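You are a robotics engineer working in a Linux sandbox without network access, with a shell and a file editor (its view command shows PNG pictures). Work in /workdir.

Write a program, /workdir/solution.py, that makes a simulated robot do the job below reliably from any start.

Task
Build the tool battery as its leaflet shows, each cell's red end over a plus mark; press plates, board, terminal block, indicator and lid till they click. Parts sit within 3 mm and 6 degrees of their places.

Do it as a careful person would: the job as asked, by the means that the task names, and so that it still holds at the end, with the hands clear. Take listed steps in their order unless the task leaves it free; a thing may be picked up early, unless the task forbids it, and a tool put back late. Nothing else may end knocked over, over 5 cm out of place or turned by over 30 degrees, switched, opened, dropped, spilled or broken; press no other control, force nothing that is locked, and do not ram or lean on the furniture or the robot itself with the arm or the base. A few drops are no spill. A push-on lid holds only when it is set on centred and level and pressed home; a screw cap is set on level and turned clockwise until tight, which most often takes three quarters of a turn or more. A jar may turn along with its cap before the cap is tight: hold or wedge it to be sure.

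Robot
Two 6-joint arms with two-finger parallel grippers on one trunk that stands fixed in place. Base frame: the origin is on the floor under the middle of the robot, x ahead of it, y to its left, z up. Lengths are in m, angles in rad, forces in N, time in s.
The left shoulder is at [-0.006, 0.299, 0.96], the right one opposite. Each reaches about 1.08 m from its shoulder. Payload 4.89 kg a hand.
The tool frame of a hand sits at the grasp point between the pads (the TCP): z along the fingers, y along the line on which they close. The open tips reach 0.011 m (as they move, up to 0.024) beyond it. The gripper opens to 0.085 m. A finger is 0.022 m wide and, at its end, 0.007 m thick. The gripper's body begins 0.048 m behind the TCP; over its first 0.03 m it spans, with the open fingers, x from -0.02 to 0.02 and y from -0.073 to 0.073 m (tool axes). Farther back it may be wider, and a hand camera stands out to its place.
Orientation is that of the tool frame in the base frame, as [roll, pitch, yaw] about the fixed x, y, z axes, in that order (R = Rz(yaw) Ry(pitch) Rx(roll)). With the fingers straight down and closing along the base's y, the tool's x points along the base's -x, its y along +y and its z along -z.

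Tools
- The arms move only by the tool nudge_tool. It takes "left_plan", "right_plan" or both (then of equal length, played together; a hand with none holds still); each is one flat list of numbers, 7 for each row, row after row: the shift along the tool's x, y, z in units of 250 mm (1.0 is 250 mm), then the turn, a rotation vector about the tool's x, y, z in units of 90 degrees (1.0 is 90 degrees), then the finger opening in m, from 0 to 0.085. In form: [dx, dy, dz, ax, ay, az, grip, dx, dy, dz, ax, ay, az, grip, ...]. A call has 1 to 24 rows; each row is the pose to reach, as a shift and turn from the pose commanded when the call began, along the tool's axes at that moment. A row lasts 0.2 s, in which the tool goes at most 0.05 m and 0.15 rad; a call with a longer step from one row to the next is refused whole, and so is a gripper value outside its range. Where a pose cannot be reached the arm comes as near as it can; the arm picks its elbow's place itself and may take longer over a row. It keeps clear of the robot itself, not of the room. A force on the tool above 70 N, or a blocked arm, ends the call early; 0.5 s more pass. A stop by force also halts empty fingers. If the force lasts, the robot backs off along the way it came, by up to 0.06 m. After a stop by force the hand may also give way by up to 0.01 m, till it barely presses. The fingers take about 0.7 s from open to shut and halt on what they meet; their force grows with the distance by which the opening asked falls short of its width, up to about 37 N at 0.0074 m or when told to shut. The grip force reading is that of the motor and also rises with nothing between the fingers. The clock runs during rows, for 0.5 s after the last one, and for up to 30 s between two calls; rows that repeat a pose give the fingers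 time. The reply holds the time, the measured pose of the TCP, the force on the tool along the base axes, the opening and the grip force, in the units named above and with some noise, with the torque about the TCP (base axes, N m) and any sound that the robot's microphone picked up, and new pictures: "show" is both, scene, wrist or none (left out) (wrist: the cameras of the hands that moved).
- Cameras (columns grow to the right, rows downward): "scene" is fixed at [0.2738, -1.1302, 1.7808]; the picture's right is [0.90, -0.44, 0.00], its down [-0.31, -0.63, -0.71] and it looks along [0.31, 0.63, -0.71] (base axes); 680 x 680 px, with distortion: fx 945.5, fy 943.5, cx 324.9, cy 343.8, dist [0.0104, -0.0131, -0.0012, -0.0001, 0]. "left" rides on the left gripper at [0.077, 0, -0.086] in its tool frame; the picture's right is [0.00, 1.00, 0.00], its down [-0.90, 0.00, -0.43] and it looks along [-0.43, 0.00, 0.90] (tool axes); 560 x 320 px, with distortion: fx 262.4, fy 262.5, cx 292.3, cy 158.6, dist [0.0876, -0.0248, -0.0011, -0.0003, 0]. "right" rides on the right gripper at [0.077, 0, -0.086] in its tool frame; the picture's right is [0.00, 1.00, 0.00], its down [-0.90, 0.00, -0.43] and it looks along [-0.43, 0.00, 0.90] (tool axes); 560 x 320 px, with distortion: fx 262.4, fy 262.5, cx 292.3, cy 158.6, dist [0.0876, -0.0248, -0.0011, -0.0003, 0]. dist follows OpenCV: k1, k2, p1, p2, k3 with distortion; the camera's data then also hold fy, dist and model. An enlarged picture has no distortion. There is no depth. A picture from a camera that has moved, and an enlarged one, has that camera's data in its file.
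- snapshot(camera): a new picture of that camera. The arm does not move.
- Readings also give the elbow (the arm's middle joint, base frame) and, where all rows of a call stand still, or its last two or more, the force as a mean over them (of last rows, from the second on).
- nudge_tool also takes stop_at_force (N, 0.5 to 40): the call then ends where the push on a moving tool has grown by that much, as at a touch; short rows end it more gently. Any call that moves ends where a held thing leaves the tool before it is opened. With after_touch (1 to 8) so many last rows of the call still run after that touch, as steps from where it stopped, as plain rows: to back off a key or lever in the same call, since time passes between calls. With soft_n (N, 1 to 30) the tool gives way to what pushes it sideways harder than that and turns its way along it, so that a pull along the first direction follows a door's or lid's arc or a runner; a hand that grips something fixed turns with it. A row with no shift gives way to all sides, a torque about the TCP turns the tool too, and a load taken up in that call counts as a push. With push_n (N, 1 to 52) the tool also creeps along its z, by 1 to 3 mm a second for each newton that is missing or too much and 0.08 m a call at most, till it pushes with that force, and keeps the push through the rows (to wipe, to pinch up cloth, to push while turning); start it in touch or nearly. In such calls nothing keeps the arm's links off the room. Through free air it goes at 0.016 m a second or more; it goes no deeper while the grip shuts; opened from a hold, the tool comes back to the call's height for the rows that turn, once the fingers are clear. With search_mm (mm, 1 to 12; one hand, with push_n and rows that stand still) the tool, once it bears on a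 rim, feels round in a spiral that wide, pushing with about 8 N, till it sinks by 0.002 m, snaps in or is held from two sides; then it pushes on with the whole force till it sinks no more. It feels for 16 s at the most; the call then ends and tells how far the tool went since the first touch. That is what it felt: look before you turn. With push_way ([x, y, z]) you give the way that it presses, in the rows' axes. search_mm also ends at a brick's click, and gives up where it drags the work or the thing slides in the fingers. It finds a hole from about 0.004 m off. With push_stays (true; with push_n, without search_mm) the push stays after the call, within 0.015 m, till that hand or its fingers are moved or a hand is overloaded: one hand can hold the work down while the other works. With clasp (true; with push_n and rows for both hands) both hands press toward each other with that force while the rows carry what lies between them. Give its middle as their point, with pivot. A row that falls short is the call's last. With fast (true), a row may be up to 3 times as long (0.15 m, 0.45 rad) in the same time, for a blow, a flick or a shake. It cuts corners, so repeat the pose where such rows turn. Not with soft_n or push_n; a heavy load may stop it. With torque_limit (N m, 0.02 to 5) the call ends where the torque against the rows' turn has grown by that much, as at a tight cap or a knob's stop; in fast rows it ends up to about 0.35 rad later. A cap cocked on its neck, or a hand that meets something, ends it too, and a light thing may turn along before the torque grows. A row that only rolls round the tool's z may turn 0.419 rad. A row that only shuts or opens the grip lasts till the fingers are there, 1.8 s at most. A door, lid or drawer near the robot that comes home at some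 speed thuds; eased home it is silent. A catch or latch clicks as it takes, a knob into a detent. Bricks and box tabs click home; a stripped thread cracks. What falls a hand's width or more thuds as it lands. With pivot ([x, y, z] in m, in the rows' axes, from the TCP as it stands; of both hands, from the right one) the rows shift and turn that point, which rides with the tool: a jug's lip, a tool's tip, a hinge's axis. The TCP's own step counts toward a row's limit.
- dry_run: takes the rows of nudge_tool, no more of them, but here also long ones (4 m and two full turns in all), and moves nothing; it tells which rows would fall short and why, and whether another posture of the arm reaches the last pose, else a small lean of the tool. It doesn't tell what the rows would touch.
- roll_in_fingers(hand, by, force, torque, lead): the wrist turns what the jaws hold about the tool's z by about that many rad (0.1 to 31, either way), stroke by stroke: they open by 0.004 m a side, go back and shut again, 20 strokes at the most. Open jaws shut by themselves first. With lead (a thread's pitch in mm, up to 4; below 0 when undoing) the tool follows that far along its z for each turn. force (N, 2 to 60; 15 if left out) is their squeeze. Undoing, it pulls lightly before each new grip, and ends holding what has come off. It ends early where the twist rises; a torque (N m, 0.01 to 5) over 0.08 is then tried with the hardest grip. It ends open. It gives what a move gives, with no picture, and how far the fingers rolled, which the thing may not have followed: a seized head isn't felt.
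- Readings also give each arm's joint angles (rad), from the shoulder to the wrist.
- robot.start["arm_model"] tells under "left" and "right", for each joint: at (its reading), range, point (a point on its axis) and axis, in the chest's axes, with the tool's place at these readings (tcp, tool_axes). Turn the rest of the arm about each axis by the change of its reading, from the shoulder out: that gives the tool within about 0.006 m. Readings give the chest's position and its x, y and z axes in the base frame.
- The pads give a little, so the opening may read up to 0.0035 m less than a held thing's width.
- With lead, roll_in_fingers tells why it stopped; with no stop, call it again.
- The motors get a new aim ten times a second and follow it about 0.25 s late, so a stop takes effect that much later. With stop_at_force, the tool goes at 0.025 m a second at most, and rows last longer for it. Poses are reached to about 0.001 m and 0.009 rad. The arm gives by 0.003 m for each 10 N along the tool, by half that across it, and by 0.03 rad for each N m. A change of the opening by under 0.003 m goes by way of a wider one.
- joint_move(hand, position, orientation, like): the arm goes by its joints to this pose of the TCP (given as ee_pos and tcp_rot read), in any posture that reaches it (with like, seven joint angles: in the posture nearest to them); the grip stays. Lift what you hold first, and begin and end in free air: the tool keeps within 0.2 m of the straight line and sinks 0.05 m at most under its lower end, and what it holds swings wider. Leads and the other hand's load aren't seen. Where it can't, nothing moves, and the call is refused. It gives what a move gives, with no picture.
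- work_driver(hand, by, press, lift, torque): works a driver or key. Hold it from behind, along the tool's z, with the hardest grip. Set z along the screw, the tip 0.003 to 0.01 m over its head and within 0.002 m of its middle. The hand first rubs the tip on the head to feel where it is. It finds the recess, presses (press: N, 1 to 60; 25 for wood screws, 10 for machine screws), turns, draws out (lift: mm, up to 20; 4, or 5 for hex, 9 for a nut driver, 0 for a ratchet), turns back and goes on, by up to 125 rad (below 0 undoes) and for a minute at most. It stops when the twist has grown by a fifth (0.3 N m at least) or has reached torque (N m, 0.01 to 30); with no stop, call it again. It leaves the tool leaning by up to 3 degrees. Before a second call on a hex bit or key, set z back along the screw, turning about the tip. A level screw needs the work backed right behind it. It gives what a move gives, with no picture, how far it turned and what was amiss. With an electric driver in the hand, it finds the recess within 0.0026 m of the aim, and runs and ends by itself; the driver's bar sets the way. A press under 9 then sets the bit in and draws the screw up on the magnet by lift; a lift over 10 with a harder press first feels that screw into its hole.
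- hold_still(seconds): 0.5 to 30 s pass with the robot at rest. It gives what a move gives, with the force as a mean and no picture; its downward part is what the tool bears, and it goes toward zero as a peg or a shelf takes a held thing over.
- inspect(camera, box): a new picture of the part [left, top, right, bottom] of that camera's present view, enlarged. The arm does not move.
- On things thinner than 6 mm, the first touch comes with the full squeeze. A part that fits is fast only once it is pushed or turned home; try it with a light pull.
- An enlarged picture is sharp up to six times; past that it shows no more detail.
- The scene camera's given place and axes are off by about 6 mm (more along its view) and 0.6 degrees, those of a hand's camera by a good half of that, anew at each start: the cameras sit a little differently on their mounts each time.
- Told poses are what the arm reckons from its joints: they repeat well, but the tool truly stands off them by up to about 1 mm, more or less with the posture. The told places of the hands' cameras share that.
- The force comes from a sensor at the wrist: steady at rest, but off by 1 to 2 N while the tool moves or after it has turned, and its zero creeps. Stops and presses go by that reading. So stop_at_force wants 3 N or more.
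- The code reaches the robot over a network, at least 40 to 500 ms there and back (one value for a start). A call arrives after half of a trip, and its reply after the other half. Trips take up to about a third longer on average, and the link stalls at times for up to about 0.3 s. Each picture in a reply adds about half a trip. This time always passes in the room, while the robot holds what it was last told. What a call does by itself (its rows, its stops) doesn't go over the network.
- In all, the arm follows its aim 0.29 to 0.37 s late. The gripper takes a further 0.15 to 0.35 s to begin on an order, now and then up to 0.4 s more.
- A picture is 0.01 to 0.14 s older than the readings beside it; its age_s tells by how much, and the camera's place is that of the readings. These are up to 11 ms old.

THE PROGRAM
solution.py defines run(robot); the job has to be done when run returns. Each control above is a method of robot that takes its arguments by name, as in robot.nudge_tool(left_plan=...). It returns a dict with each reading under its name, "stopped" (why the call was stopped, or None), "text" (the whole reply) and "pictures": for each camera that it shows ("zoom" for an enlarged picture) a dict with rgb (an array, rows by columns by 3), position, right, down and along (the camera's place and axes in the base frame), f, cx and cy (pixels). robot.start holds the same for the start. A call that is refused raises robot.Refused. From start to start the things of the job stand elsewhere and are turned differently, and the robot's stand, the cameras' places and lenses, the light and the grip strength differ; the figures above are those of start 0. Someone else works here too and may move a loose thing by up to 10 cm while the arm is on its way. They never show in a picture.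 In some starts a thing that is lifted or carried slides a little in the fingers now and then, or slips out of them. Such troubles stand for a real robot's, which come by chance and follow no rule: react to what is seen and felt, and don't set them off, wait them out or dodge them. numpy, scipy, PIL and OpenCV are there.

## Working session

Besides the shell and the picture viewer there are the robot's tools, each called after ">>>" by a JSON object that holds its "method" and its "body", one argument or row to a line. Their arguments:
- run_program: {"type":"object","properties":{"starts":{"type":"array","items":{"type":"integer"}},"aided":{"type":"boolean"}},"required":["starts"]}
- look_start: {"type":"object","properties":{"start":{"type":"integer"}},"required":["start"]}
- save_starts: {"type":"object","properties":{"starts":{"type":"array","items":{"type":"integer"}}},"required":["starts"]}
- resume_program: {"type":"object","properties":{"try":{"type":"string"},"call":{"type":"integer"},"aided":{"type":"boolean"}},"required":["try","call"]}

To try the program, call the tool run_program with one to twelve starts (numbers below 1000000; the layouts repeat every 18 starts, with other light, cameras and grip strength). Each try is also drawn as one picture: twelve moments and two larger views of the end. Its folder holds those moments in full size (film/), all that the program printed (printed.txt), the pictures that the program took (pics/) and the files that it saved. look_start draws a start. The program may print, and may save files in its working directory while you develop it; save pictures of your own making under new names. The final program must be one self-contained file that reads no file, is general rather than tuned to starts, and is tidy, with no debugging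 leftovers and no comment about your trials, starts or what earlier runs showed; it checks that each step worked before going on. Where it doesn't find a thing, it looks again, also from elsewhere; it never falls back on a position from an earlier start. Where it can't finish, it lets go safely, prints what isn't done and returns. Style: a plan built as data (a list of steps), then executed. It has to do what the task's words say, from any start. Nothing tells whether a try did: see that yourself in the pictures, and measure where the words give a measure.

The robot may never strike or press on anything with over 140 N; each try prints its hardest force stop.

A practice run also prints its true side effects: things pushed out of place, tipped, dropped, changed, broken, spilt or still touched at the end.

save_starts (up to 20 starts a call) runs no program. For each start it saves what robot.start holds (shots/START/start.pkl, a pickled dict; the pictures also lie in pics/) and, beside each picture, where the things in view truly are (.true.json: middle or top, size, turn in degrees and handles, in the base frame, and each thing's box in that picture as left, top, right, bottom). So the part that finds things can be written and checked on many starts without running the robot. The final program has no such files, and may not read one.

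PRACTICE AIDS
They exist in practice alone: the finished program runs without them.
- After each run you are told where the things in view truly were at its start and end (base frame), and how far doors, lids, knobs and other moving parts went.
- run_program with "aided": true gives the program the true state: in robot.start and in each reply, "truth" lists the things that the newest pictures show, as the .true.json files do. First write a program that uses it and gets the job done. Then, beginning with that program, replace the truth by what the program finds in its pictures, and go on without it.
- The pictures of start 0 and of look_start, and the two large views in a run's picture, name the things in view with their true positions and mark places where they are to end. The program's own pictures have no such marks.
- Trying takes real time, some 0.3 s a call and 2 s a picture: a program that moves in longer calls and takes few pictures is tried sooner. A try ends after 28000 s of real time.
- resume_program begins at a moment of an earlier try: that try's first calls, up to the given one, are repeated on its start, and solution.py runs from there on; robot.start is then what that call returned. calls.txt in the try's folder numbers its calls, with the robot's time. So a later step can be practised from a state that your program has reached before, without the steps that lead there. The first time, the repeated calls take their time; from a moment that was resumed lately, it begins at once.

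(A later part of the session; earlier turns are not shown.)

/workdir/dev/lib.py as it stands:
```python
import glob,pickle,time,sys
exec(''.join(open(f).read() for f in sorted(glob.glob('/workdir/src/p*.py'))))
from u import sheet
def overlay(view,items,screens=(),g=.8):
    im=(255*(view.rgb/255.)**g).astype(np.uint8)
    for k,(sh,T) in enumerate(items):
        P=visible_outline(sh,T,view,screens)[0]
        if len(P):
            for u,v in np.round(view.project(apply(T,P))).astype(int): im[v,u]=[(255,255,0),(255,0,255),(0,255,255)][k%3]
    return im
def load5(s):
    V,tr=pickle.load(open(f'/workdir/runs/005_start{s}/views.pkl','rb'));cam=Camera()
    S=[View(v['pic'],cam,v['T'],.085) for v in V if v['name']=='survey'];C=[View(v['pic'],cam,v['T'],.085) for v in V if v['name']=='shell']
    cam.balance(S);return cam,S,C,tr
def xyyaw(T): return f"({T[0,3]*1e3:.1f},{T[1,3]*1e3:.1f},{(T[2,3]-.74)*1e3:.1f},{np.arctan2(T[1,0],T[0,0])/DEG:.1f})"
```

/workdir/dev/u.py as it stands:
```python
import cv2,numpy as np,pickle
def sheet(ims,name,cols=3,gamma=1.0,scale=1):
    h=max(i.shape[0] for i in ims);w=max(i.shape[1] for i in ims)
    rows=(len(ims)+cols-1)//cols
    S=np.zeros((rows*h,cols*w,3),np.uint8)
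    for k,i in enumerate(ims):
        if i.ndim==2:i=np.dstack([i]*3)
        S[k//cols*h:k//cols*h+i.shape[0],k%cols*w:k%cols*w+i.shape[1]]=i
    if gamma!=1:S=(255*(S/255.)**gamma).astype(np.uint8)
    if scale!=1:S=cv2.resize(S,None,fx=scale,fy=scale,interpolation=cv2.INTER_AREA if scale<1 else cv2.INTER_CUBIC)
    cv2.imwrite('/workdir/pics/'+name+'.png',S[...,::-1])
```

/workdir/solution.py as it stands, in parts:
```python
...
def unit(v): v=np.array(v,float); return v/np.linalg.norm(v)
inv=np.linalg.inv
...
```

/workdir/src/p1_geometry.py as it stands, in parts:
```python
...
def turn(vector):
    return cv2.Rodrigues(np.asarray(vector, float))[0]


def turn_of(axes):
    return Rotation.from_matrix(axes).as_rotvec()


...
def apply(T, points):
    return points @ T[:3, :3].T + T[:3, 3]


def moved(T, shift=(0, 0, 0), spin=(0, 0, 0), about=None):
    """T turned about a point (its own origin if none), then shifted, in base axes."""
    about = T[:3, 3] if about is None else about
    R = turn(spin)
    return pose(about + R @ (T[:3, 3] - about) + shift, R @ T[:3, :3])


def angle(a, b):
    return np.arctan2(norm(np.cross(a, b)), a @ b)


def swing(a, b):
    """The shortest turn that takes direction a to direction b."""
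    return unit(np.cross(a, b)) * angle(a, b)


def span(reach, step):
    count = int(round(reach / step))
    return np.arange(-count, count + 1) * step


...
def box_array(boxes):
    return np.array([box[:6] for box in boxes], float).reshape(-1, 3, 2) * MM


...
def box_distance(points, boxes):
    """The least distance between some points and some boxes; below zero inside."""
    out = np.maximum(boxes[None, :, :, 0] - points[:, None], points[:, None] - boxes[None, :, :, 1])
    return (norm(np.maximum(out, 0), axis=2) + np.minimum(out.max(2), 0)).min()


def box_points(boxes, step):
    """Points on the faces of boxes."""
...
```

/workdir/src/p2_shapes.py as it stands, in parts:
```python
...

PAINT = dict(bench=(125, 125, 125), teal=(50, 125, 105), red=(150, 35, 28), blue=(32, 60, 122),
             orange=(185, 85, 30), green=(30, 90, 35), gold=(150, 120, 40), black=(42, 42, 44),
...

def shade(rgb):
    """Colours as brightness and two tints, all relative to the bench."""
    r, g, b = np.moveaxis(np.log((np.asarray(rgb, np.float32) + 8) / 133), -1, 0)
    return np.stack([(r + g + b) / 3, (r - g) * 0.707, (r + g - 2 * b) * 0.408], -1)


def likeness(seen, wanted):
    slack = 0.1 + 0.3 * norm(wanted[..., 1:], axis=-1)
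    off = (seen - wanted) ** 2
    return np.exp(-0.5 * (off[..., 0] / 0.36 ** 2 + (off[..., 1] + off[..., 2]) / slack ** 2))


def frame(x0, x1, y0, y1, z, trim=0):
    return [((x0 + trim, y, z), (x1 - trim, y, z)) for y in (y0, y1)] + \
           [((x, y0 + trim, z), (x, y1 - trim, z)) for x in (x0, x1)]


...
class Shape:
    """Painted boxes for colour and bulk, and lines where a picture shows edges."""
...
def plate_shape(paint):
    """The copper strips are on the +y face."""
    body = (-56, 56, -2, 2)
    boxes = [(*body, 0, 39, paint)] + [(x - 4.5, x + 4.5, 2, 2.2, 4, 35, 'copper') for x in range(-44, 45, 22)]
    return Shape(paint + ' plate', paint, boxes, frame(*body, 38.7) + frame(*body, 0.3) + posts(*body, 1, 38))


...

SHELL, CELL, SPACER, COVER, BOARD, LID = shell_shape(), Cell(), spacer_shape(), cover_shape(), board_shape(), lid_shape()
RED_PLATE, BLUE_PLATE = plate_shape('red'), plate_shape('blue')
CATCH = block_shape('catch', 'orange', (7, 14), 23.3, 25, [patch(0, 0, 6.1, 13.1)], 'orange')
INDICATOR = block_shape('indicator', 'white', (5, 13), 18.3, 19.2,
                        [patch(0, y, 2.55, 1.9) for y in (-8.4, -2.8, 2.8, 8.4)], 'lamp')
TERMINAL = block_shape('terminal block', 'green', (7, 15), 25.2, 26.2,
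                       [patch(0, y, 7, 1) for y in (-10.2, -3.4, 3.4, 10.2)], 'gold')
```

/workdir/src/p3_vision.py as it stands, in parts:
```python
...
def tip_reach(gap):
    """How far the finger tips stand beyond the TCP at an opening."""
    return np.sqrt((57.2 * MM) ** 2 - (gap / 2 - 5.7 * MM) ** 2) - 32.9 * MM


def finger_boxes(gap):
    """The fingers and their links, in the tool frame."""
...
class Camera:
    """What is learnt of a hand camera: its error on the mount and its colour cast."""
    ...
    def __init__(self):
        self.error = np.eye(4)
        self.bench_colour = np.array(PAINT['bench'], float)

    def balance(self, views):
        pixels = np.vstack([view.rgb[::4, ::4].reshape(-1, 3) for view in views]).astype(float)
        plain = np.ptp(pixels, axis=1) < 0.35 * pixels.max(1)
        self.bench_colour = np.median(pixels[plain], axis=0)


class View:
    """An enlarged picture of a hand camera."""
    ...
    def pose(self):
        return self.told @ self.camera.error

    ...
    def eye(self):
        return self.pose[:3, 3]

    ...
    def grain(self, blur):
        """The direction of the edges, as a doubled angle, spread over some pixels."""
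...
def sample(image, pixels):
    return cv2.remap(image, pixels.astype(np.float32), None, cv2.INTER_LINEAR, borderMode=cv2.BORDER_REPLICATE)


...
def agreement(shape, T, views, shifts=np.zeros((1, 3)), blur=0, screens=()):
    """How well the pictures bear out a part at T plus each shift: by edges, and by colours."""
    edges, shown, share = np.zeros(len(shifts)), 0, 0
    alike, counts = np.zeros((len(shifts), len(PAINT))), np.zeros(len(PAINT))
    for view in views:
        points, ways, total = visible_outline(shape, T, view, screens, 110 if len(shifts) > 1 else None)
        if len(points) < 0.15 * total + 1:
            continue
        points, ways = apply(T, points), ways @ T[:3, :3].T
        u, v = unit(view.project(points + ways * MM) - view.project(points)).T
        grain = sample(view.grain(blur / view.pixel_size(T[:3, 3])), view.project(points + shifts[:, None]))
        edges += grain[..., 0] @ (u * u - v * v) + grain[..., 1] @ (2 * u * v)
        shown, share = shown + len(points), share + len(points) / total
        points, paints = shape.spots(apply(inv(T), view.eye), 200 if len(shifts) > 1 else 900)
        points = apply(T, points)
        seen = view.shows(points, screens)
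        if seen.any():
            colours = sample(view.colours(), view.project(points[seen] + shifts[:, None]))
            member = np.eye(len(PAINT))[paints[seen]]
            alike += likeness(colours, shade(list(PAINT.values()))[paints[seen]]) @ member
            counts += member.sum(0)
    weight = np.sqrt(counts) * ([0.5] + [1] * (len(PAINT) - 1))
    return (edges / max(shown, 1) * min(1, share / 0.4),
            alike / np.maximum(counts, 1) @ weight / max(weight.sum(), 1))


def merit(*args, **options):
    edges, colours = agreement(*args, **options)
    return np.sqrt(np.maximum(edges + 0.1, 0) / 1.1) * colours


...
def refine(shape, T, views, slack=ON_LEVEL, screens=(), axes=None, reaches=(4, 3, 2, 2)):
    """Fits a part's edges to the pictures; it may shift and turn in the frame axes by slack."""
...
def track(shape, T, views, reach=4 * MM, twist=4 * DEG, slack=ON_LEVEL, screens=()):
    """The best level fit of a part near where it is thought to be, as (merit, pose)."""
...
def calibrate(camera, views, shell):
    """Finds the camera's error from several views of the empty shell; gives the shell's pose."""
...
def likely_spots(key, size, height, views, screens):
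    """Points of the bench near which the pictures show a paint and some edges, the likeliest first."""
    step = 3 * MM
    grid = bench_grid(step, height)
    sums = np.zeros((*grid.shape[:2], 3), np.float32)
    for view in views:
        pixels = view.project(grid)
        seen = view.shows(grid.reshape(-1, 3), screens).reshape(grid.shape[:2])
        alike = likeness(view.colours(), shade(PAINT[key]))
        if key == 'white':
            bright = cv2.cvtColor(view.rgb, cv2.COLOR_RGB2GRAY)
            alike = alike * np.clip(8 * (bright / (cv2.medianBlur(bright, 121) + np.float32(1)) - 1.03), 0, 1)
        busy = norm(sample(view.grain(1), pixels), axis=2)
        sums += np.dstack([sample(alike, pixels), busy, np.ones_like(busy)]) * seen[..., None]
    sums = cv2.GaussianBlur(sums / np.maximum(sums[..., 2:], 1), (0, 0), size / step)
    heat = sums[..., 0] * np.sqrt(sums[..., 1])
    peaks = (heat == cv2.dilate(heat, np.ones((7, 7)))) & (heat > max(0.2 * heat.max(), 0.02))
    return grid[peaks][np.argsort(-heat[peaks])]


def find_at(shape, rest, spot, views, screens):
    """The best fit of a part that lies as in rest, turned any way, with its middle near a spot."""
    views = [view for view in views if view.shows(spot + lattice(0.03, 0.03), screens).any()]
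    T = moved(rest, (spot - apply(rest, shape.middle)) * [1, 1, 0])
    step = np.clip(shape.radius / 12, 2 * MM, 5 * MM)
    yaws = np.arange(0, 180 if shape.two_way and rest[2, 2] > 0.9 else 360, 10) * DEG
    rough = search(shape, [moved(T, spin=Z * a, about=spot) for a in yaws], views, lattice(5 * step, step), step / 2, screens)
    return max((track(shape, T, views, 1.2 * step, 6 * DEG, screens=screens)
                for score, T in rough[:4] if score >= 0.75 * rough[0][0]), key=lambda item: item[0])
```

```bash
cd /workdir/src; python3 - <<'E'
import re
s=open('p2_shapes.py').read()
a=s.index('PAINT = dict');b=s.index('def shade')
s=s[:a]+'''# Paints as shade() gives them; "any" is a face whose colour tells nothing.
PAINT = dict(bench=(-0.2, 0, 0), any=(0, 0, 0), teal=(-0.15, -0.59, -0.26), red=(-0.42, 0.66, 0.48),
             blue=(-0.45, -0.27, -0.55), orange=(-0.38, 0.43, 0.68), green=(-0.55, -0.5, 0.2),
             gold=(-0.3, -0.05, 0.55), black=(-0.9, 0, -0.03), grey=(-0.58, -0.02, -0.06),
             hole=(-1.4, 0, 0), white=(0.2, 0.02, 0.04), copper=(-0.3, 0.14, 0.24), lamp=(-0.65, -0.2, 0.12))


'''+s[b:]
s=s.replace("""    boxes = [(*body, 0, 39, paint)] + [(x - 4.5, x + 4.5, 2, 2.2, 4, 35, 'copper') for x in range(-44, 45, 22)]
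""","""    boxes = [(*body, 0, 39, paint), (-48, 48, 2, 2.1, 4, 35, 'any')]
    boxes += [(x - 4.5, x + 4.5, 2, 2.2, 4, 35, 'copper') for x in range(-44, 45, 22)]
""")
s=s.replace("SHELL, CELL, SPACER,",'''def leaflet_shape():
    """The bottom row of the leaflet, from the middle of its foot; only the last picture is painted."""
    picture = (76, 177, 11, 77)
    boxes = [(52, 203, 0, 92, -2, 0, 'white'), (*picture, 0, 0.1, 'black')]
    return Shape('leaflet', 'black', boxes, frame(*picture, 0.1) + frame(-203, 203, 7, 92, 0) + frame(-210, 210, 0, 92, 0))


SHELL, CELL, SPACER,''')
s=s.replace("RED_PLATE, BLUE_PLATE = plate_shape('red'), plate_shape('blue')","RED_PLATE, BLUE_PLATE, LEAFLET = plate_shape('red'), plate_shape('blue'), leaflet_shape()")
s=s.rstrip()+'''
LEAFLET_REST = pose([0, 0, 5 * MM], turn(X * 60 * DEG))
LEAFLET_BULK = box_array([(-212, 212, -5, 300, -25, 1)])
STAND_BULK = box_array([(-46, 46, -20, 60, -5, 10.5)])
STAND_HEIGHT, RACK_HEIGHT = 5 * MM, 15 * MM


'''
open('p2_shapes.py','w').write(s)
s=open('p3_vision.py').read()
s=s.replace("np.array(PAINT['bench'], float)","np.full(3, 125.0)")
s=s.replace("""            alike += likeness(colours, shade(list(PAINT.values()))[paints[seen]]) @ member
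""","""            fits = likeness(colours, np.array(list(PAINT.values()))[paints[seen]])
            apart = (paints[seen] == 0) * 0.85 * (1 - likeness(colours, np.array(PAINT[shape.key]))) ** 2
            alike += np.maximum(fits, apart) @ member
""")
s=s.replace("([0.5] + [1] * (len(PAINT) - 1))","([0.7, 0] + [1] * (len(PAINT) - 2))").replace("shade(PAINT[key])","np.array(PAINT[key])")
open('p3_vision.py','w').write(s)
E
cd ../dev; cat > t4.py <<'E'
from lib import *
ims=[]
for s in map(int,sys.argv[1:]):
    cam,S,C,tr=load5(s);cam.error=pickle.load(open(f'err{s}.pkl','rb'));t=time.time()
    screens=[];items=[];line=f'{s} '
    for sh,z in [(LEAFLET,0),(SHELL,0),(LID,0),(COVER,0),(RED_PLATE,5),(BLUE_PLATE,5),(SPACER,0),(BOARD,0),(CELL,15),(CATCH,0),(TERMINAL,0),(INDICATOR,0)]:
        rest=at(0,0,740+z)@(LEAFLET_REST if sh is LEAFLET else np.eye(4))
        sp=likely_spots(sh.key,np.sort(sh.size)[1]/3,apply(rest,sh.middle)[2],S,screens)
        n=10 if sh is CELL else 1
        F=sorted([(*find_at(sh,rest,p,S,screens),i) for i,p in enumerate(sp[:n+5])],key=lambda i:-i[0])
        K=[]
        for f in F:
            if all(norm(f[1][:3,3]-k[1][:3,3])>.012 for k in K):K.append(f)
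        line+=f"{sh.name[:5]} {K[n-1][0]:.2f}/{K[n][0] if len(K)>n else 0:.2f}#{max(k[2] for k in K[:n])} "
        for k in K[:n]: items.append((sh,k[1]));screens.append((k[1],LEAFLET_BULK if sh is LEAFLET else sh.solids))
    print(line,round(time.time()-t),xyyaw(items[4][1]),xyyaw(items[5][1]),flush=True)
    pickle.dump([(a.name,b) for a,b in items],open(f'items{s}.pkl','wb'))
E
export OMP_NUM_THREADS=1; python3 t4.py 18 20 23 25 > /tmp/a & python3 t4.py 27 30 31 33 34; wait; cat /tmp/a
```

```text
27 leafl 0.46/0.40#3 shell 0.57/0.33#3 lid 0.66/0.35#1 cover 0.68/0.32#0 red p 0.64/0.29#0 blue  0.54/0.43#3 space 0.33/0.30#0 board 0.46/0.22#0 cell 0.65/0.23#9 catch 0.60/0.32#0 termi 0.23/0.21#4 indic 0.38/0.31#0  32 (731.3,-34.0,5.0,-94.3) (771.1,-36.3,5.0,85.8)
30 leafl 0.58/0.40#3 shell 0.56/0.39#2 lid 0.64/0.42#1 cover 0.75/0.29#0 red p 0.61/0.36#0 blue  0.61/0.31#3 space 0.79/0.47#2 board 0.47/0.21#0 cell 0.65/0.26#9 catch 0.68/0.28#0 termi 0.20/0.19#3 indic 0.36/0.31#0  27 (748.8,-40.7,5.0,-70.9) (787.0,-27.8,5.0,109.0)
31 leafl 0.58/0.56#4 shell 0.57/0.33#1 lid 0.64/0.35#1 cover 0.68/0.30#0 red p 0.65/0.32#0 blue  0.54/0.24#4 space 0.72/0.41#0 board 0.44/0.18#0 cell 0.61/0.20#10 catch 0.58/0.29#0 termi 0.21/0.21#0 indic 0.36/0.31#0  31 (878.5,-73.1,5.0,-88.5) (918.8,-72.1,5.0,91.5)
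33 leafl 0.57/0.41#4 shell 0.57/0.36#1 lid 0.64/0.37#1 cover 0.67/0.32#0 red p 0.64/0.36#0 blue  0.40/0.28#1 space 0.77/0.47#2 board 0.50/0.20#0 cell 0.65/0.20#9 catch 0.61/0.30#0 termi 0.20/0.19#4 indic 0.36/0.31#1  31 (783.5,-60.3,5.0,-96.7) (835.8,-287.0,5.0,-155.7)
34 leafl 0.65/0.44#3 shell 0.54/0.35#2 lid 0.63/0.33#0 cover 0.67/0.40#0 red p 0.56/0.37#0 blue  0.58/0.29#5 space 0.77/0.48#5 board 0.50/0.18#0 cell 0.65/0.23#10 catch 0.64/0.30#0 termi 0.20/0.20#0 indic 0.36/0.30#0  34 (837.7,-78.5,5.0,-63.4) (873.6,-60.9,5.0,116.6)
18 leafl 0.59/0.43#3 shell 0.57/0.32#2 lid 0.66/0.35#0 cover 0.67/0.28#0 red p 0.60/0.36#0 blue  0.40/0.33#4 space 0.79/0.47#2 board 0.48/0.20#0 cell 0.66/0.26#9 catch 0.66/0.29#0 termi 0.52/0.21#0 indic 0.37/0.31#0  30 (824.7,-10.1,5.0,-117.4) (860.7,-28.6,5.0,-117.4)
20 leafl 0.60/0.41#3 shell 0.61/0.37#1 lid 0.65/0.36#1 cover 0.72/0.35#0 red p 0.60/0.35#0 blue  0.60/0.30#4 space 0.74/0.32#2 board 0.50/0.18#0 cell 0.69/0.24#9 catch 0.66/0.33#0 termi 0.23/0.20#2 indic 0.31/0.29#5  27 (833.2,1.5,5.0,-59.4) (866.5,21.7,5.0,121.4)
23 leafl 0.59/0.51#3 shell 0.60/0.34#1 lid 0.60/0.35#1 cover 0.64/0.31#0 red p 0.62/0.33#1 blue  0.37/0.29#5 space 0.79/0.32#0 board 0.50/0.30#1 cell 0.65/0.21#9 catch 0.66/0.27#0 termi 0.22/0.21#2 indic 0.40/0.40#0  31 (820.8,-51.2,5.0,-79.9) (861.0,-49.4,5.0,101.7)
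25 leafl 0.66/0.46#3 shell 0.55/0.35#2 lid 0.64/0.38#0 cover 0.67/0.27#0 red p 0.63/0.33#0 blue  0.33/0.28#4 space 0.75/0.47#1 board 0.41/0.19#1 cell 0.65/0.16#10 catch 0.58/0.30#0 termi 0.21/0.20#1 indic 0.34/0.31#1  33 (759.7,-26.5,5.0,-90.7) (808.3,-218.7,5.0,-93.9)
```

```bash
cd /workdir/src; python3 - <<'E'
s=open('p3_vision.py').read()
s=s.replace("return np.sqrt(np.maximum(edges + 0.1, 0) / 1.1) * colours","return np.sqrt(np.maximum(edges, 0.02) * colours)")
a=s.index("        busy = norm(");b=s.index("    return grid[peaks]")
s=s[:a]+'''        busy = cv2.GaussianBlur(norm(view.grain(0), axis=2), (0, 0), 2.5)
        sums += sample(np.dstack([alike * busy, alike, np.ones_like(busy)]), pixels) * seen[..., None]
    sums /= np.maximum(sums[..., 2:], 1)
    around = cv2.GaussianBlur(sums[..., 1], (0, 0), 4 * size / step)
    heat = cv2.GaussianBlur(sums[..., 0], (0, 0), size / step) * (1 - around) ** 2
    peaks = (heat == cv2.dilate(heat, np.ones((7, 7)))) & (heat > max(0.2 * heat.max(), 0.01))
'''+s[b:]
s=s.replace("""    return max((track(shape, T, views, 1.2""","""    if rough[0][0] < 0.3:
        return rough[0]
    return max((track(shape, T, views, 1.2""")
open('p3_vision.py','w').write(s)
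E
cd ../dev; sed -i 's|np.sort(sh.size)\[1\]/3|min(np.sort(sh.size)[1]/2.2,sh.radius/3)|; s|for k in K\[:n\]: items|line+=f"[{np.ravel(agreement(sh,K[0][1],S,screens=screens)).round(2)}] " if sh in(TERMINAL,INDICATOR) else ""\n        for k in K[:n]: items|' t4.py; export OMP_NUM_THREADS=1; python3 t4.py 18 20 23 25 > /tmp/a & python3 t4.py 27 30 31 33 34; wait; cat /tmp/a
```

```text
27 leafl 0.54/0.42#3 shell 0.66/0.42#0 lid 0.63/0.43#1 cover 0.76/0.41#1 red p 0.73/0.44#1 blue  0.66/0.58#1 space 0.36/0.30#1 board 0.64/0.28#0 cell 0.74/0.32#10 catch 0.71/0.39#0 termi 0.52/0.29#0 [[0.46 0.59]] indic 0.58/0.45#3 [[0.54 0.63]]  27 (731.2,-34.0,5.0,-94.3) (771.2,-36.3,5.0,85.8)
30 leafl 0.70/0.48#4 shell 0.66/0.53#0 lid 0.71/0.50#2 cover 0.82/0.43#0 red p 0.71/0.51#0 blue  0.71/0.40#1 space 0.82/0.41#0 board 0.65/0.28#1 cell 0.77/0.34#9 catch 0.77/0.48#0 termi 0.64/0.29#0 [[0.64 0.65]] indic 0.66/0.54#0 [[0.57 0.76]]  27 (748.8,-40.7,5.0,-70.9) (787.0,-27.8,5.0,109.0)
31 leafl 0.71/0.55#4 shell 0.67/0.42#0 lid 0.70/0.43#1 cover 0.77/0.43#0 red p 0.75/0.43#0 blue  0.65/0.35#2 space 0.77/0.33#0 board 0.62/0.26#0 cell 0.73/0.33#9 catch 0.67/0.40#0 termi 0.60/0.25#0 [[0.54 0.67]] indic 0.59/0.38#3 [[0.56 0.62]]  30 (878.5,-73.1,5.0,-88.5) (918.8,-72.1,5.0,91.5)
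33 leafl 0.69/0.51#4 shell 0.67/0.49#0 lid 0.70/0.46#1 cover 0.75/0.44#1 red p 0.73/0.51#0 blue  0.69/0.56#2 space 0.80/0.42#0 board 0.65/0.29#1 cell 0.76/0.38#9 catch 0.69/0.44#0 termi 0.57/0.29#0 [[0.55 0.59]] indic 0.65/0.29#0 [[0.58 0.72]]  29 (783.5,-60.3,5.0,-96.7) (821.5,-63.5,5.0,85.6)
34 leafl 0.74/0.52#4 shell 0.64/0.47#0 lid 0.61/0.42#1 cover 0.76/0.47#0 red p 0.68/0.52#0 blue  0.68/0.43#2 space 0.79/0.41#0 board 0.67/0.28#1 cell 0.76/0.36#10 catch 0.73/0.39#0 termi 0.57/0.28#0 [[0.49 0.66]] indic 0.67/0.31#0 [[0.62 0.72]]  29 (837.7,-78.5,5.0,-63.4) (873.6,-60.9,5.0,116.6)
18 leafl 0.71/0.55#4 shell 0.68/0.45#0 lid 0.61/0.43#1 cover 0.76/0.39#1 red p 0.72/0.51#0 blue  0.68/0.48#3 space 0.82/0.42#0 board 0.66/0.30#0 cell 0.77/0.38#9 catch 0.74/0.42#0 termi 0.62/0.28#0 [[0.57 0.67]] indic 0.65/0.36#0 [[0.59 0.73]]  29 (824.7,-10.1,5.0,-117.4) (860.7,-28.6,5.0,62.5)
20 leafl 0.73/0.48#4 shell 0.71/0.49#0 lid 0.58/0.45#1 cover 0.79/0.44#1 red p 0.70/0.50#0 blue  0.68/0.45#2 space 0.77/0.36#0 board 0.68/0.28#1 cell 0.79/0.36#10 catch 0.73/0.40#0 termi 0.59/0.26#0 [[0.56 0.62]] indic 0.70/0.41#0 [[0.65 0.74]]  28 (834.2,2.1,5.0,-56.9) (866.5,21.8,5.0,121.3)
23 leafl 0.70/0.48#4 shell 0.67/0.46#0 lid 0.67/0.43#2 cover 0.74/0.51#0 red p 0.72/0.45#0 blue  0.65/0.41#2 space 0.81/0.33#0 board 0.66/0.29#1 cell 0.75/0.35#10 catch 0.74/0.38#0 termi 0.60/0.27#0 [[0.55 0.65]] indic 0.66/0.48#0 [[0.59 0.74]]  28 (820.8,-51.2,5.0,-79.9) (860.6,-43.9,5.0,100.0)
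25 leafl 0.77/0.53#4 shell 0.66/0.47#0 lid 0.72/0.45#2 cover 0.75/0.40#0 red p 0.73/0.54#0 blue  0.69/0.50#3 space 0.79/0.41#0 board 0.59/0.28#0 cell 0.75/0.37#11 catch 0.70/0.39#0 termi 0.57/0.28#0 [[0.6  0.54]] indic 0.58/0.41#0 [[0.51 0.65]]  30 (759.7,-26.5,5.0,-90.7) (797.9,-26.2,5.0,90.9)
```

```bash
cd /workdir/src; python3 - <<'E'
s=open('p3_vision.py').read()
s=s.replace("""    yaws = np.arange(0, 180 if shape.two_way and rest[2, 2] > 0.9 else 360, 10) * DEG
""","""    yaws = np.arange(0, 180 if shape.two_way and rest[2, 2] > 0.9 else 360, 10) * DEG
    if shape is LEAFLET:
        yaws = (span(24, 2) - 90) * DEG
""")
open('p3_vision.py','w').write(s)
E
cat > p4_arm.py <<'E'
# ---------------------------------------------------------------- the arms

class Trouble(Exception):
    """A step did not go as it should."""


HAND_POINTS = box_points(box_array([(-42, 42, -42, 42, -290, -78), (-72, -42, -26, 26, -135, -70),
                                    (58, 108, -22, 22, -128, -76)]), 14 * MM)


def hand_points(gap):
    return np.vstack([box_points(finger_boxes(gap), 6 * MM), HAND_POINTS])


class Arm:
    ROLL_LIMIT = 2.88

    def __init__(self, robot, side):
        self.robot, self.side, self.reply = robot, side, robot.start
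        self.camera, self.lens = Camera(), robot.start['pictures'][side]
        self.opening = min(0.085, self.gap)
        model = robot.start['arm_model'][side]
        points, axes = np.array(model['point']), np.array(model['axis'])
        self.base = points[0] + robot.start['chest position']
        self.offset = (points[6] - points[0]) @ axes[1]
        self.length = sum(norm(np.cross(points[b] - points[a], axes[1])) for a, b in ((1, 3), (3, 4)))
        self.wrist = abs((points[6] - points[5]) @ axes[5])
        self.hand = abs((model['tcp'] - points[5]) @ axes[6])

    @property
    def pose(self):
        return pose(self.reply[f'{self.side}_ee_pos'],
                    Rotation.from_euler('xyz', self.reply[f'{self.side}_tcp_rot']).as_matrix())

    @property
    def gap(self):
        return float(np.clip(self.reply[f'{self.side}_finger_gap'], 0, 0.085))

    @property
    def force(self):
        return np.array(self.reply[f'{self.side}_ft_force'])

    def wrist_of(self, position, pointing):
        """The axis of the wrist's middle joint, and the end of the forearm from the shoulder."""
        centre = position - self.hand * pointing - self.base
        heading = np.arctan2(centre[1], centre[0]) - np.arcsin(self.offset / max(norm(centre[:2]), 0.2))
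        sideways = np.array([-np.sin(heading), np.cos(heading), 0])
        axis = unit(np.cross(pointing, sideways))
        return axis, centre - self.wrist * axis - self.offset * sideways

    def roll(self, T):
        axis = self.wrist_of(T[:3, 3], T[:3, 2])[0]
        return np.arctan2(np.cross(T[:3, 0], axis) @ T[:3, 2], -axis @ T[:3, 0])

    def spare(self, T):
        """How much farther the arm could stretch."""
        return self.length - norm(self.wrist_of(T[:3, 3], T[:3, 2])[1])

    def reaches(self, T, spare=3 * MM):
        forearm = self.base + self.wrist_of(T[:3, 3], T[:3, 2])[1]
        return self.spare(T) > spare and abs(self.roll(T)) < self.ROLL_LIMIT and forearm[2] > BENCH + 0.115

    def inward(self, point):
        return unit((self.base - point) * [1, 1, 0])

    def drawn_in(self, T, spare=5 * MM):
        """T, shifted toward the shoulder as far as it takes to reach it."""
        while self.spare(T) < spare:
            T = moved(T, self.inward(T[:3, 3]) * MM)
        return T

    def with_roll(self, position, pointing, roll):
        x = -turn(pointing * roll) @ self.wrist_of(position, pointing)[0]
        return pose(position, np.column_stack([x, np.cross(pointing, x), pointing]))

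    def between(self, A, B, step):
        """The rows' poses on the straight way from A to B, with the wrist turned within its range."""
        first, last, distance = self.roll(A), self.roll(B), norm(B[:3, 3] - A[:3, 3])
        count = int(max(distance / step, (abs(last - first) + angle(A[:3, 2], B[:3, 2])) / 0.135)) + 1
        while True:
            poses = [self.with_roll(A[:3, 3] * (1 - k) + B[:3, 3] * k, unit(A[:3, 2] * (1 - k) + B[:3, 2] * k),
                                    first * (1 - k) + last * k) for k in np.linspace(0, 1, count + 1)]
            if all(norm(turn_of(P[:3, :3].T @ Q[:3, :3])) < 0.138 for P, Q in zip(poses, poses[1:])):
                return poses[1:]
            count += 1

    def move(self, *goals, opening=None, step=0.04, rest=2, **options):
        """Goes through the poses; gives why it stopped short, or None."""
        self.opening = self.opening if opening is None else float(np.clip(opening, 0, 0.085))
        poses = [P for A, B in zip((self.pose, *goals), goals) for P in self.between(A, B, step)]
        poses += [goals[-1] if goals else self.pose] * rest
        while poses:
            back = inv(self.pose)
            rows = [[*(D[:3, 3] / 0.25), *(turn_of(D[:3, :3]) / (90 * DEG)), self.opening]
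                    for D in (back @ P for P in poses[:22])]
            poses = poses[22:]
            self.reply = self.robot.nudge_tool(**{f'{self.side}_plan': np.ravel(rows).tolist()}, **options)
            if self.reply['stopped']:
                return self.reply['stopped']
            if poses:
                poses = self.between(self.pose, poses[0], max(1.2 * step, 8 * MM)) + poses[1:]
        return None

    def go(self, *goals, **options):
        stopped = self.move(*goals, **options)
        if stopped:
            raise Trouble(f'the {self.side} arm stopped: {stopped}')

    def settle(self, T):
        """Takes out what is left between the tool and T."""
        for _ in range(3):
            left = inv(self.pose) @ T
            if norm(left[:3, 3]) < 0.18 * MM and norm(turn_of(left[:3, :3])) < 0.0022:
                return
            self.go(T)

    def set_fingers(self, opening):
        self.move(opening=opening, rest=3)

    def look(self, points):
        """An enlarged picture that holds the points."""
        lens, (rows, columns) = self.lens, self.lens['rgb'].shape[:2]
        local = apply(inv(self.pose @ Camera.MOUNT @ self.camera.error), points)
        slopes = np.clip(local[:, :2] / np.maximum(local[:, 2:], 0.02), -1.1, 1.1)
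        spread = (slopes ** 2).sum(1, keepdims=True)
        k1, k2 = lens.get('dist', (0, 0))[:2]
        pixels = slopes * (1 + k1 * spread + k2 * spread ** 2) * lens['f'] + [lens['cx'], lens['cy']]
        low = np.clip(pixels.min(0) - 12, 0, [columns - 90, rows - 60])
        high = np.clip(pixels.max(0) + 12, low + [60, 60], [columns, rows])
        reply = self.robot.inspect(camera=self.side, box=[int(v) for v in (*low, *high)])
        return View(reply['pictures']['zoom'], self.camera, self.pose, self.gap)

    def viewpoint(self, point, distance, yaw=0, slope=86 * DEG):
        """A tool pose from which the camera sees a point clear of the fingers, as steeply as is in reach."""
        level = turn(Z * yaw) @ np.diag([-1.0, 1, -1])
        sight = level @ Camera.MOUNT[:3, :3] @ unit([0, -0.22, 1])
        back = level[:, 0] * np.cos(slope) + Z * np.sin(slope)
        for lean in np.arange(0, 1.5, 0.06):
            away = unit(back + lean * self.inward(point))
            axes = turn(swing(sight, -away)) @ level
            T = pose(point + away * distance - axes @ Camera.MOUNT[:3, 3], axes)
            if self.spare(T) > 12 * MM:
                break
        roll = np.clip(self.roll(T), -self.ROLL_LIMIT, self.ROLL_LIMIT)
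        return self.drawn_in(self.with_roll(T[:3, 3], T[:3, 2], roll))


E
cat > p5_plan.py <<'E'
# ---------------------------------------------------------------- the plan

@dataclass(frozen=True, eq=False)
class Step:
    """One part to set in. Heights are measured up from its seat."""
    name: str
    shape: Shape
    base: Shape           # the part that it is lined up with
    seat: np.ndarray      # its pose on that part
    entry: float          # where it first meets what guides it
    release: float = 0    # where the fingers have to let go, for want of room
    presses: tuple = ()   # where to press it till it clicks


def cell_steps(layer, height, entry, release):
    """Five cells; the plus marks lie at the red plate in the first, third and fifth trough."""
    return [Step(f'{layer} cell {slot + 3}', CELL, SHELL, at(22 * slot, 0, height, 90 if slot % 2 else -90), entry, release)
            for slot in range(-2, 3)]


PLAN = [
    Step('red plate', RED_PLATE, SHELL, at(0, -35.1, 3.5), 19 * MM, presses=((0, 0, 39),)),
    Step('blue plate', BLUE_PLATE, SHELL, at(0, 35.1, 3.5, 180), 19 * MM, presses=((0, 0, 39),)),
    *cell_steps('lower', 12.6, 39 * MM, 13.5 * MM),
    Step('spacer', SPACER, SHELL, at(0, 0, 17), 26 * MM),
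    *cell_steps('upper', 33.2, 18.5 * MM, 12 * MM),
    Step('cover', COVER, SHELL, at(0, 0, 37), 6 * MM),
    Step('board', BOARD, COVER, at(-7, 0, 8), 9.5 * MM, presses=((-2, 0, 15),)),
    Step('catch', CATCH, COVER, at(45, 0, 8), 9.5 * MM),
    Step('indicator', INDICATOR, BOARD, at(-26, 0, 2), 5 * MM, presses=((0, 0, 19),)),
    Step('terminal block', TERMINAL, BOARD, at(22, 0, 2), 5 * MM, presses=((0, 0, 26),)),
    Step('lid', LID, SHELL, at(0, 0, 22), 23.5 * MM, presses=((-9, 0, 43),)),
]


@dataclass(frozen=True, eq=False)
class Grip:
    """A way to hold a part: the point between the finger tips, and the axis and width that they span."""
    tips: np.ndarray
    across: np.ndarray
    width: float
    cost: float = 0


def grip(x, y, z, across, width, cost=0):
    return Grip(np.array([x, y, z]) * MM, across, width * MM, cost)


def block_grips(shape, height):
    return [grip(0, 0, z, axis, shape.size @ axis / MM, cost + (z - height) / 4)
            for axis, cost in ((X, 0), (Y, 0.6)) for z in (height, height + 3)]


PLATE_GRIPS = [grip(x, 0, 24, Y, 4, abs(x) / 10) for x in (0, -12, 12, -24, 24)]
GRIPS = {
    RED_PLATE: PLATE_GRIPS,
    BLUE_PLATE: PLATE_GRIPS,
    CELL: [grip(x, 0, -3, Y, 18, abs(x) / 4) for x in (0, -12, 12)],
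    SPACER: [grip(0, 0, 8.8, X, 25)],
    COVER: [grip(x, 0, 9.6, Y, 52, abs(x) / 8) for x in (0, -18, 15)],
    BOARD: [grip(-2, 0, 5, Y, 22)],
    CATCH: block_grips(CATCH, 11),
    INDICATOR: block_grips(INDICATOR, 7),
    TERMINAL: block_grips(TERMINAL, 12),
    LID: [grip(1, 0, 44.6, Y, 50)],
}


E
cat > p6_job.py <<'E'
# ---------------------------------------------------------------- the job

@dataclass(eq=False)
class Part:
    shape: Shape
    pose: np.ndarray
    built: bool = False

    @property
    def middle(self):
        return apply(self.pose, self.shape.middle)

    @property
    def corners(self):
        return apply(self.pose, self.shape.corners)

    @property
    def bulk(self):
        return LEAFLET_BULK if self.shape is LEAFLET else self.shape.solids


@dataclass(eq=False)
class Hold:
    """The tool's pose on a part, the width held, and which way round the part goes onto its seat."""
    tool: np.ndarray
    width: float
    way: np.ndarray
    cost: float


STOCK = {LEAFLET: 1, SHELL: 1, LID: 1, COVER: 1, RED_PLATE: 1, BLUE_PLATE: 1, SPACER: 1, BOARD: 1,
         CELL: 10, CATCH: 1, TERMINAL: 1, INDICATOR: 1}
SURVEY = [(0.68, -0.58), (0.68, -0.28), (0.68, 0.02), (0.93, 0.02), (0.93, -0.28), (0.93, -0.58)]
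TRAVEL = BENCH + 0.125


def rest_of(shape):
    height = {RED_PLATE: STAND_HEIGHT, BLUE_PLATE: STAND_HEIGHT, CELL: RACK_HEIGHT}.get(shape, 0)
    return LEAFLET_REST if shape is LEAFLET else pose(Z * height)


class Job:
    def __init__(self, robot):
        self.arm, self.helper = Arm(robot, 'right'), Arm(robot, 'left')
        self.parts, self.bench = [], BENCH

    def part(self, shape):
        return next(part for part in self.parts if part.shape is shape)

    def screens(self, but=None):
        screens = [(part.pose, part.bulk) for part in self.parts
                   if part is not but and (but is None or norm(part.middle - but.middle) < 0.2)]
        if but and but.shape in (RED_PLATE, BLUE_PLATE) and not but.built:
            screens.append((but.pose, STAND_BULK))
        return screens

    def travel(self, T, opening=None):
        arm = self.arm
        above = [arm.drawn_in(moved(P, Z * (TRAVEL - P[2, 3]))) for P in (arm.pose, T) if P[2, 3] < TRAVEL - 5 * MM]
        arm.go(*above, T, opening=opening)

    def find(self, shape, views):
        rest = moved(rest_of(shape), Z * self.bench)
        wanted = STOCK[shape] - sum(part.shape is shape for part in self.parts)
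        screens, found = self.screens(), []
        size = min(np.sort(shape.size)[1] / 2.2, shape.radius / 3)
        for spot in likely_spots(shape.key, size, apply(rest, shape.middle)[2], views, screens)[:wanted + 8]:
            found.append(find_at(shape, rest, spot, views, screens))
            if wanted == 1 and found[-1][0] > 0.64:
                break
        for score, T in sorted(found, key=lambda item: -item[0]):
            part = Part(shape, T)
            if wanted and score > 0.47 and all(norm(part.middle - other.middle) > 0.014 for other in self.parts):
                self.parts.append(part)
                wanted -= 1

    def survey(self):
        arm, views = self.arm, []
        self.helper.go(moved(self.helper.pose, self.helper.base + [0.39, 0, 0.14] - self.helper.pose[:3, 3]), rest=0)
        for x, y in SURVEY:
            point = np.array([x, y, BENCH])
            self.travel(arm.viewpoint(point, 0.42))
            views.append(arm.look(apply(arm.pose @ Camera.MOUNT, np.array([[-0.64, -0.54, 1], [0.64, 0.17, 1]]))))
        arm.camera.balance(views)
        self.find(SHELL, views)
        shell, close = self.part(SHELL), []
        for yaw, slope, distance in ((-110, 80, 0.22), (-70, 60, 0.24), (0, 55, 0.22), (80, 65, 0.24), (130, 80, 0.3)):
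            self.travel(arm.viewpoint(shell.middle, distance, yaw * DEG, slope * DEG))
            close.append(arm.look(shell.corners))
        shell.pose, misfit = calibrate(arm.camera, close, shell.pose)
        shell.pose = moved(shell.pose, spin=swing(shell.pose[:3, 2], Z), about=shell.middle)
        self.bench = shell.pose[2, 3]
        note('calib', misfit, arm.camera.error, shell.pose)
        for shape in STOCK:
            if shape is not SHELL:
                self.find(shape, views)
        note('found', len(self.parts))

    def clearance(self, T, points, but=None):
        points = apply(T, points)
        near = [part for part in self.parts
                if part is not but and (part.shape is LEAFLET or norm(part.middle - T[:3, 3]) < 0.13 + part.shape.radius)]
        return min([box_distance(apply(inv(part.pose), points), part.bulk) for part in near], default=1)

    def plan_hold(self, step, part):
        arm, holds = self.arm, []
        seat = moved(self.part(step.base).pose @ step.seat, Z * step.release)
        for g, side, lean in product(GRIPS[part.shape], (1, -1), span(16, 4) * DEG):
            y = side * g.across
            z = turn(y * lean) @ -Z
            tool = pose(g.tips + Z * 11 * MM * abs(np.sin(lean)) - z * tip_reach(g.width), np.column_stack([np.cross(y, z), y, z]))
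            for way in [np.eye(4), at(0, 0, 0, 180)][:1 + part.shape.two_way]:
                pick, place = part.pose @ tool, seat @ way @ tool
                if all(arm.reaches(T) for T in (pick, moved(pick, Z * 12 * MM), place, moved(place, Z * (step.entry + 4 * MM)))):
                    cost = g.cost + abs(lean) / (3 * DEG) + 0.1 * abs(arm.roll(pick)) + 0.15 * abs(arm.roll(place))
                    holds.append(Hold(tool, g.width, way, cost))
        for hold in sorted(holds, key=lambda hold: hold.cost):
            if (self.clearance(part.pose @ hold.tool, hand_points(hold.width + 10 * MM), part) > 2 * MM
                    and self.clearance(seat @ hold.way @ hold.tool, hand_points(hold.width + 3 * MM), part) > 0.3 * MM):
                return hold
        raise Trouble('no hold')

    def overlook(self, part, axes, opening):
        T = self.arm.drawn_in(pose(part.middle - axes @ [0.012, 0, 0.115], axes), 8 * MM)
        self.travel(T, opening)
        return self.arm.look(part.corners)

    def shift_build(self, part, T):
        change = T @ inv(part.pose)
        for other in self.parts:
            if other.built:
                other.pose = change @ other.pose

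    def take(self, step):
        arm = self.arm
        part = min((part for part in self.parts if part.shape is step.shape and not part.built), key=lambda part: -part.pose[1, 3])
        hold = self.plan_hold(step, part)
        view = self.overlook(part, (part.pose @ hold.tool)[:3, :3], hold.width + 10 * MM)
        score, T = track(part.shape, part.pose, [view], 6 * MM, 6 * DEG, screens=self.screens(part))
        note('pre', score, inv(part.pose) @ T, view=view, items=[(part.shape, T)])
        if score < 0.5:
            raise Trouble('moved')
        part.pose = T
        tool = part.pose @ hold.tool
        depth = part.corners[:, 2].max() - (tool[2, 3] - tip_reach(hold.width))
        arm.go(arm.drawn_in(moved(tool, Z * (depth + 4 * MM)), 2 * MM))
        arm.go(tool, step=5 * MM, stop_at_force=7)
        note('at', inv(tool) @ arm.pose)
        arm.settle(tool)
        arm.set_fingers(0)
        note('gap', arm.gap * 1e3, arm.reply['right_grip_force'], arm.force, inv(tool) @ arm.pose)
        return part, hold

    def fit(self, step):
        arm, base = self.arm, self.part(step.base)
        part, hold = self.take(step)
        tool = base.pose @ step.seat @ hold.way @ hold.tool
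        low = part.corners[:, 2].min() - arm.pose[2, 3]
        top = max(p.corners[:, 2].max() for p in self.parts if p.built)
        height = max(top, self.bench + 0.053) + 0.012 - low
        hover = moved(tool, Z * (top + 0.012 - low - tool[2, 3]))
        if part.shape in (SPACER, COVER, LID):
            hover = moved(hover, hover[:3, 1] * 0.085 * np.sign(hover[:3, 1] @ arm.inward(hover[:3, 3])) + Z * (height - hover[2, 3]))
        start = arm.pose
        arm.go(moved(start, Z * 12 * MM), step=6 * MM, rest=0)
        arm.go(*(arm.drawn_in(moved(T, Z * (height - T[2, 3]))) for T in (start, hover)), hover)
        part.pose = arm.pose @ inv(hold.tool)
        view = arm.look(np.vstack([part.corners, base.corners]))
        fixed = refine(part.shape, part.pose, [view], np.array([3 * MM, MM, 0, 0, 0, DEG]), axes=arm.pose @ at(0, 0, 20))
        free = refine(part.shape, fixed, [view], np.array([3 * MM, MM, 3 * MM, 0, 5 * DEG, DEG]), axes=arm.pose @ at(0, 0, 20))
        note('hand fixed', merit(part.shape, fixed, [view])[0], inv(part.pose) @ fixed, 'free', merit(part.shape, free, [view])[0], inv(part.pose) @ free)
        part.pose = fixed
        score, T = track(base.shape, base.pose, [view], 3 * MM, 2 * DEG, screens=self.screens(base))
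        note('base', score, inv(base.pose) @ T, view=view, items=[(part.shape, fixed), (base.shape, T)])
        if part.shape not in (SPACER, COVER, LID):
            self.shift_build(base, T)
        held = inv(part.pose) @ arm.pose
        seat = base.pose @ step.seat @ hold.way
        tool = seat @ held
        above = moved(tool, Z * (step.entry + 3 * MM))
        arm.go(arm.drawn_in(moved(tool, Z * (hover[2, 3] - tool[2, 3]))), above, step=0.02)
        arm.settle(above)
        zero = arm.force
        stopped = arm.move(moved(tool, Z * step.release), step=2 * MM, stop_at_force=6)
        note('in', stopped, inv(seat) @ arm.pose @ inv(held), arm.force - zero, extra(arm))
        if step.presses:
            for force in (10, 20, 30):
                arm.move(rest=5, push_n=force)
                note('push', inv(seat) @ arm.pose @ inv(held), arm.force - zero, extra(arm))
                if 'click' in arm.reply['text']:
                    break
            arm.move(moved(arm.pose, Z * 0.3 * MM * (arm.force - zero)[2]))
            note('eased', inv(seat) @ arm.pose @ inv(held), arm.force - zero, extra(arm))
        arm.set_fingers(hold.width + 3.5 * MM)
        note('open', arm.gap * 1e3, arm.force - zero, extra(arm))
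        arm.go(moved(arm.pose, Z * 0.03), step=0.015, rest=0)
        part.pose, part.built = seat, True
        shell = self.part(SHELL)
        view = self.overlook(Part(SHELL, moved(shell.pose, Z * (top - self.bench - 0.02))), arm.pose[:3, :3], 0.07)
        score, T = track(SHELL, shell.pose, [view], 3 * MM, 2 * DEG, screens=self.screens(shell))
        note('shell', score, inv(shell.pose) @ T)
        self.shift_build(shell, T)
        score, T = track(part.shape, part.pose, [view], 3 * MM, 2 * DEG, screens=self.screens(part))
        note('post', score, inv(part.pose) @ T, view=view, items=[(part.shape, T)])
        part.pose = T


def run(robot):
    job = Job(robot)
    job.survey()
    job.part(SHELL).built = True
    for step in PLAN:
        note('==', step.name, job.arm.reply['time'])
        job.fit(step)
E
cat > ../dev/debug.py <<'E'


import pickle as _pk, time as _time
_n = [0]
_log = open('log.txt', 'w')
_calls = [0]
def _fmt(v):
    if isinstance(v, np.ndarray) and v.shape == (4, 4):
        return '<%.1f %.1f %.1f|%.1f %.1f %.1f>' % (*(v[:3, 3] * 1e3), *(turn_of(v[:3, :3]) / DEG))
    if isinstance(v, np.ndarray): return '[' + ' '.join('%.2g' % x if abs(x) < 10 else '%.0f' % x for x in v.ravel().round(2)) + ']'
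    if isinstance(v, (float, np.floating)): return '%.2f' % v
    return str(v)
def note(*a, view=None, items=()):
    tag = ''
    if view is not None:
        _n[0] += 1; tag = f' v{_n[0]}'
        d = {k: v for k, v in view.__dict__.items() if k not in ('maps', 'soft', 'camera', 'rgb')}
        _pk.dump((d, cv2.imencode('.png', view.rgb)[1], view.camera.error, view.camera.bench_colour, [(s.name, T) for s, T in items]), open(f'v{_n[0]}.pkl', 'wb'))
    if a[0] == '==': tag += f' call{_calls[0]}'
    print(*map(_fmt, a), tag, file=_log, flush=True)
def extra(arm):
    return ' / '.join(l for l in arm.reply['text'].split('\n') if not l.startswith(('left_', 'right_', 'time', 'chest', 'right joints', 'left joints')))
class _Counted:
    def __init__(s, r): s._r = r; s.start = r.start; s.Refused = r.Refused
    def __getattr__(s, k):
        def f(**kw):
            r = getattr(s._r, k)(**kw); _calls[0] += 1
            return r
        return f
_run = run
def run(robot):
    t = _time.time()
    _run(_Counted(robot))
    print('real', round(_time.time() - t), 'cpu', round(_time.process_time()))
E
cat > ../mk.sh <<'E'
cd /workdir; cat src/p*.py dev/debug.py > solution.py; python3 -m py_compile solution.py
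E
sh ../mk.sh
```

```text
(no output)
```

>>> {"method": "run_program", "body": {
  "starts": [3]
}}

```text
start 3: the program crashed; ended at 227 s after 121 calls; force stops 0; side effects: none; picture: runs/006_start3/film.png
truly, at the start (base frame, m): black pack shell middle [0.872, -0.301, 0.751], turned -175.0 degrees; teal cell middle [0.646, 0.096, 0.755], turned -84.0 degrees; teal cell middle [0.65, 0.061, 0.755], turned -84.0 degrees; teal cell middle [0.654, 0.025, 0.755], turned -84.0 degrees; teal cell middle [0.658, -0.011, 0.755], turned -84.0 degrees; teal cell middle [0.661, -0.047, 0.755], turned -84.0 degrees; teal cell middle [0.666, -0.405, 0.755], turned -101.0 degrees; teal cell middle [0.659, -0.441, 0.755], turned -101.0 degrees; teal cell middle [0.653, -0.476, 0.755], turned -101.0 degrees; teal cell middle [0.646, -0.512, 0.755], turned -101.0 degrees; teal cell middle [0.639, -0.547, 0.755], turned -101.0 degrees; ribbed cell spacer middle [0.783, -0.129, 0.748], turned -44.0 degrees; black cell cover middle [0.889, -0.498, 0.749], turned 9.0 degrees; orange release catch middle [0.703, -0.261, 0.752], turned -148.0 degrees; red contact plate middle [0.758, 0.041, 0.765], turned -74.0 degrees; blue contact plate middle [0.797, 0.052, 0.765], turned -74.0 degrees
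truly, at the end (base frame, m): black pack shell middle [0.873, -0.301, 0.751], turned -175.0 degrees; teal cell middle [0.917, -0.297, 0.753], turned -175.0 degrees; teal cell middle [0.894, -0.298, 0.753], turned 5.0 degrees; teal cell middle [0.782, -0.22, 0.749], turned -51.0 degrees; teal cell middle [0.658, -0.011, 0.755], turned -84.0 degrees; teal cell middle [0.661, -0.047, 0.755], turned -84.0 degrees; teal cell middle [0.666, -0.405, 0.755], turned -101.0 degrees; teal cell middle [0.659, -0.441, 0.755], turned -101.0 degrees; teal cell middle [0.653, -0.476, 0.755], turned -101.0 degrees; teal cell middle [0.646, -0.512, 0.755], turned -101.0 degrees; teal cell middle [0.639, -0.547, 0.755], turned -101.0 degrees; ribbed cell spacer middle [0.783, -0.127, 0.748], turned -42.0 degrees; black cell cover middle [0.889, -0.498, 0.749], turned 9.0 degrees; orange release catch middle [0.703, -0.261, 0.752], turned -148.0 degrees; red contact plate middle [0.869, -0.266, 0.764], turned -175.0 degrees; blue contact plate middle [0.876, -0.336, 0.764], turned -175.0 degrees
Traceback (most recent call last):
  File "solution.py", line 1061, in run
    _run(_Counted(robot))
    ~~~~^^^^^^^^^^^^^^^^^
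  File "solution.py", line 1028, in run
    job.fit(step)
    ~~~~~~~^^^^^^
  File "solution.py", line 980, in fit
    arm.go(*(arm.drawn_in(moved(T, Z * (height - T[2, 3]))) for T in (start, hover)), hover)
    ~~~~~~^^^^^^^^^^^^^^^^^^^^^^^^^^^^^^^^^^^^^^^^^^^^^^^^^^^^^^^^^^^^^^^^^^^^^^^^^^^^^^^^^^
  File "solution.py", line 706, in go
    raise Trouble(f'the {self.side} arm stopped: {stopped}')
<run_path>.Trouble: the right arm stopped: stopped in row 13 (right hand): the held thing left the tool; the commanded pose is now the measured one
```

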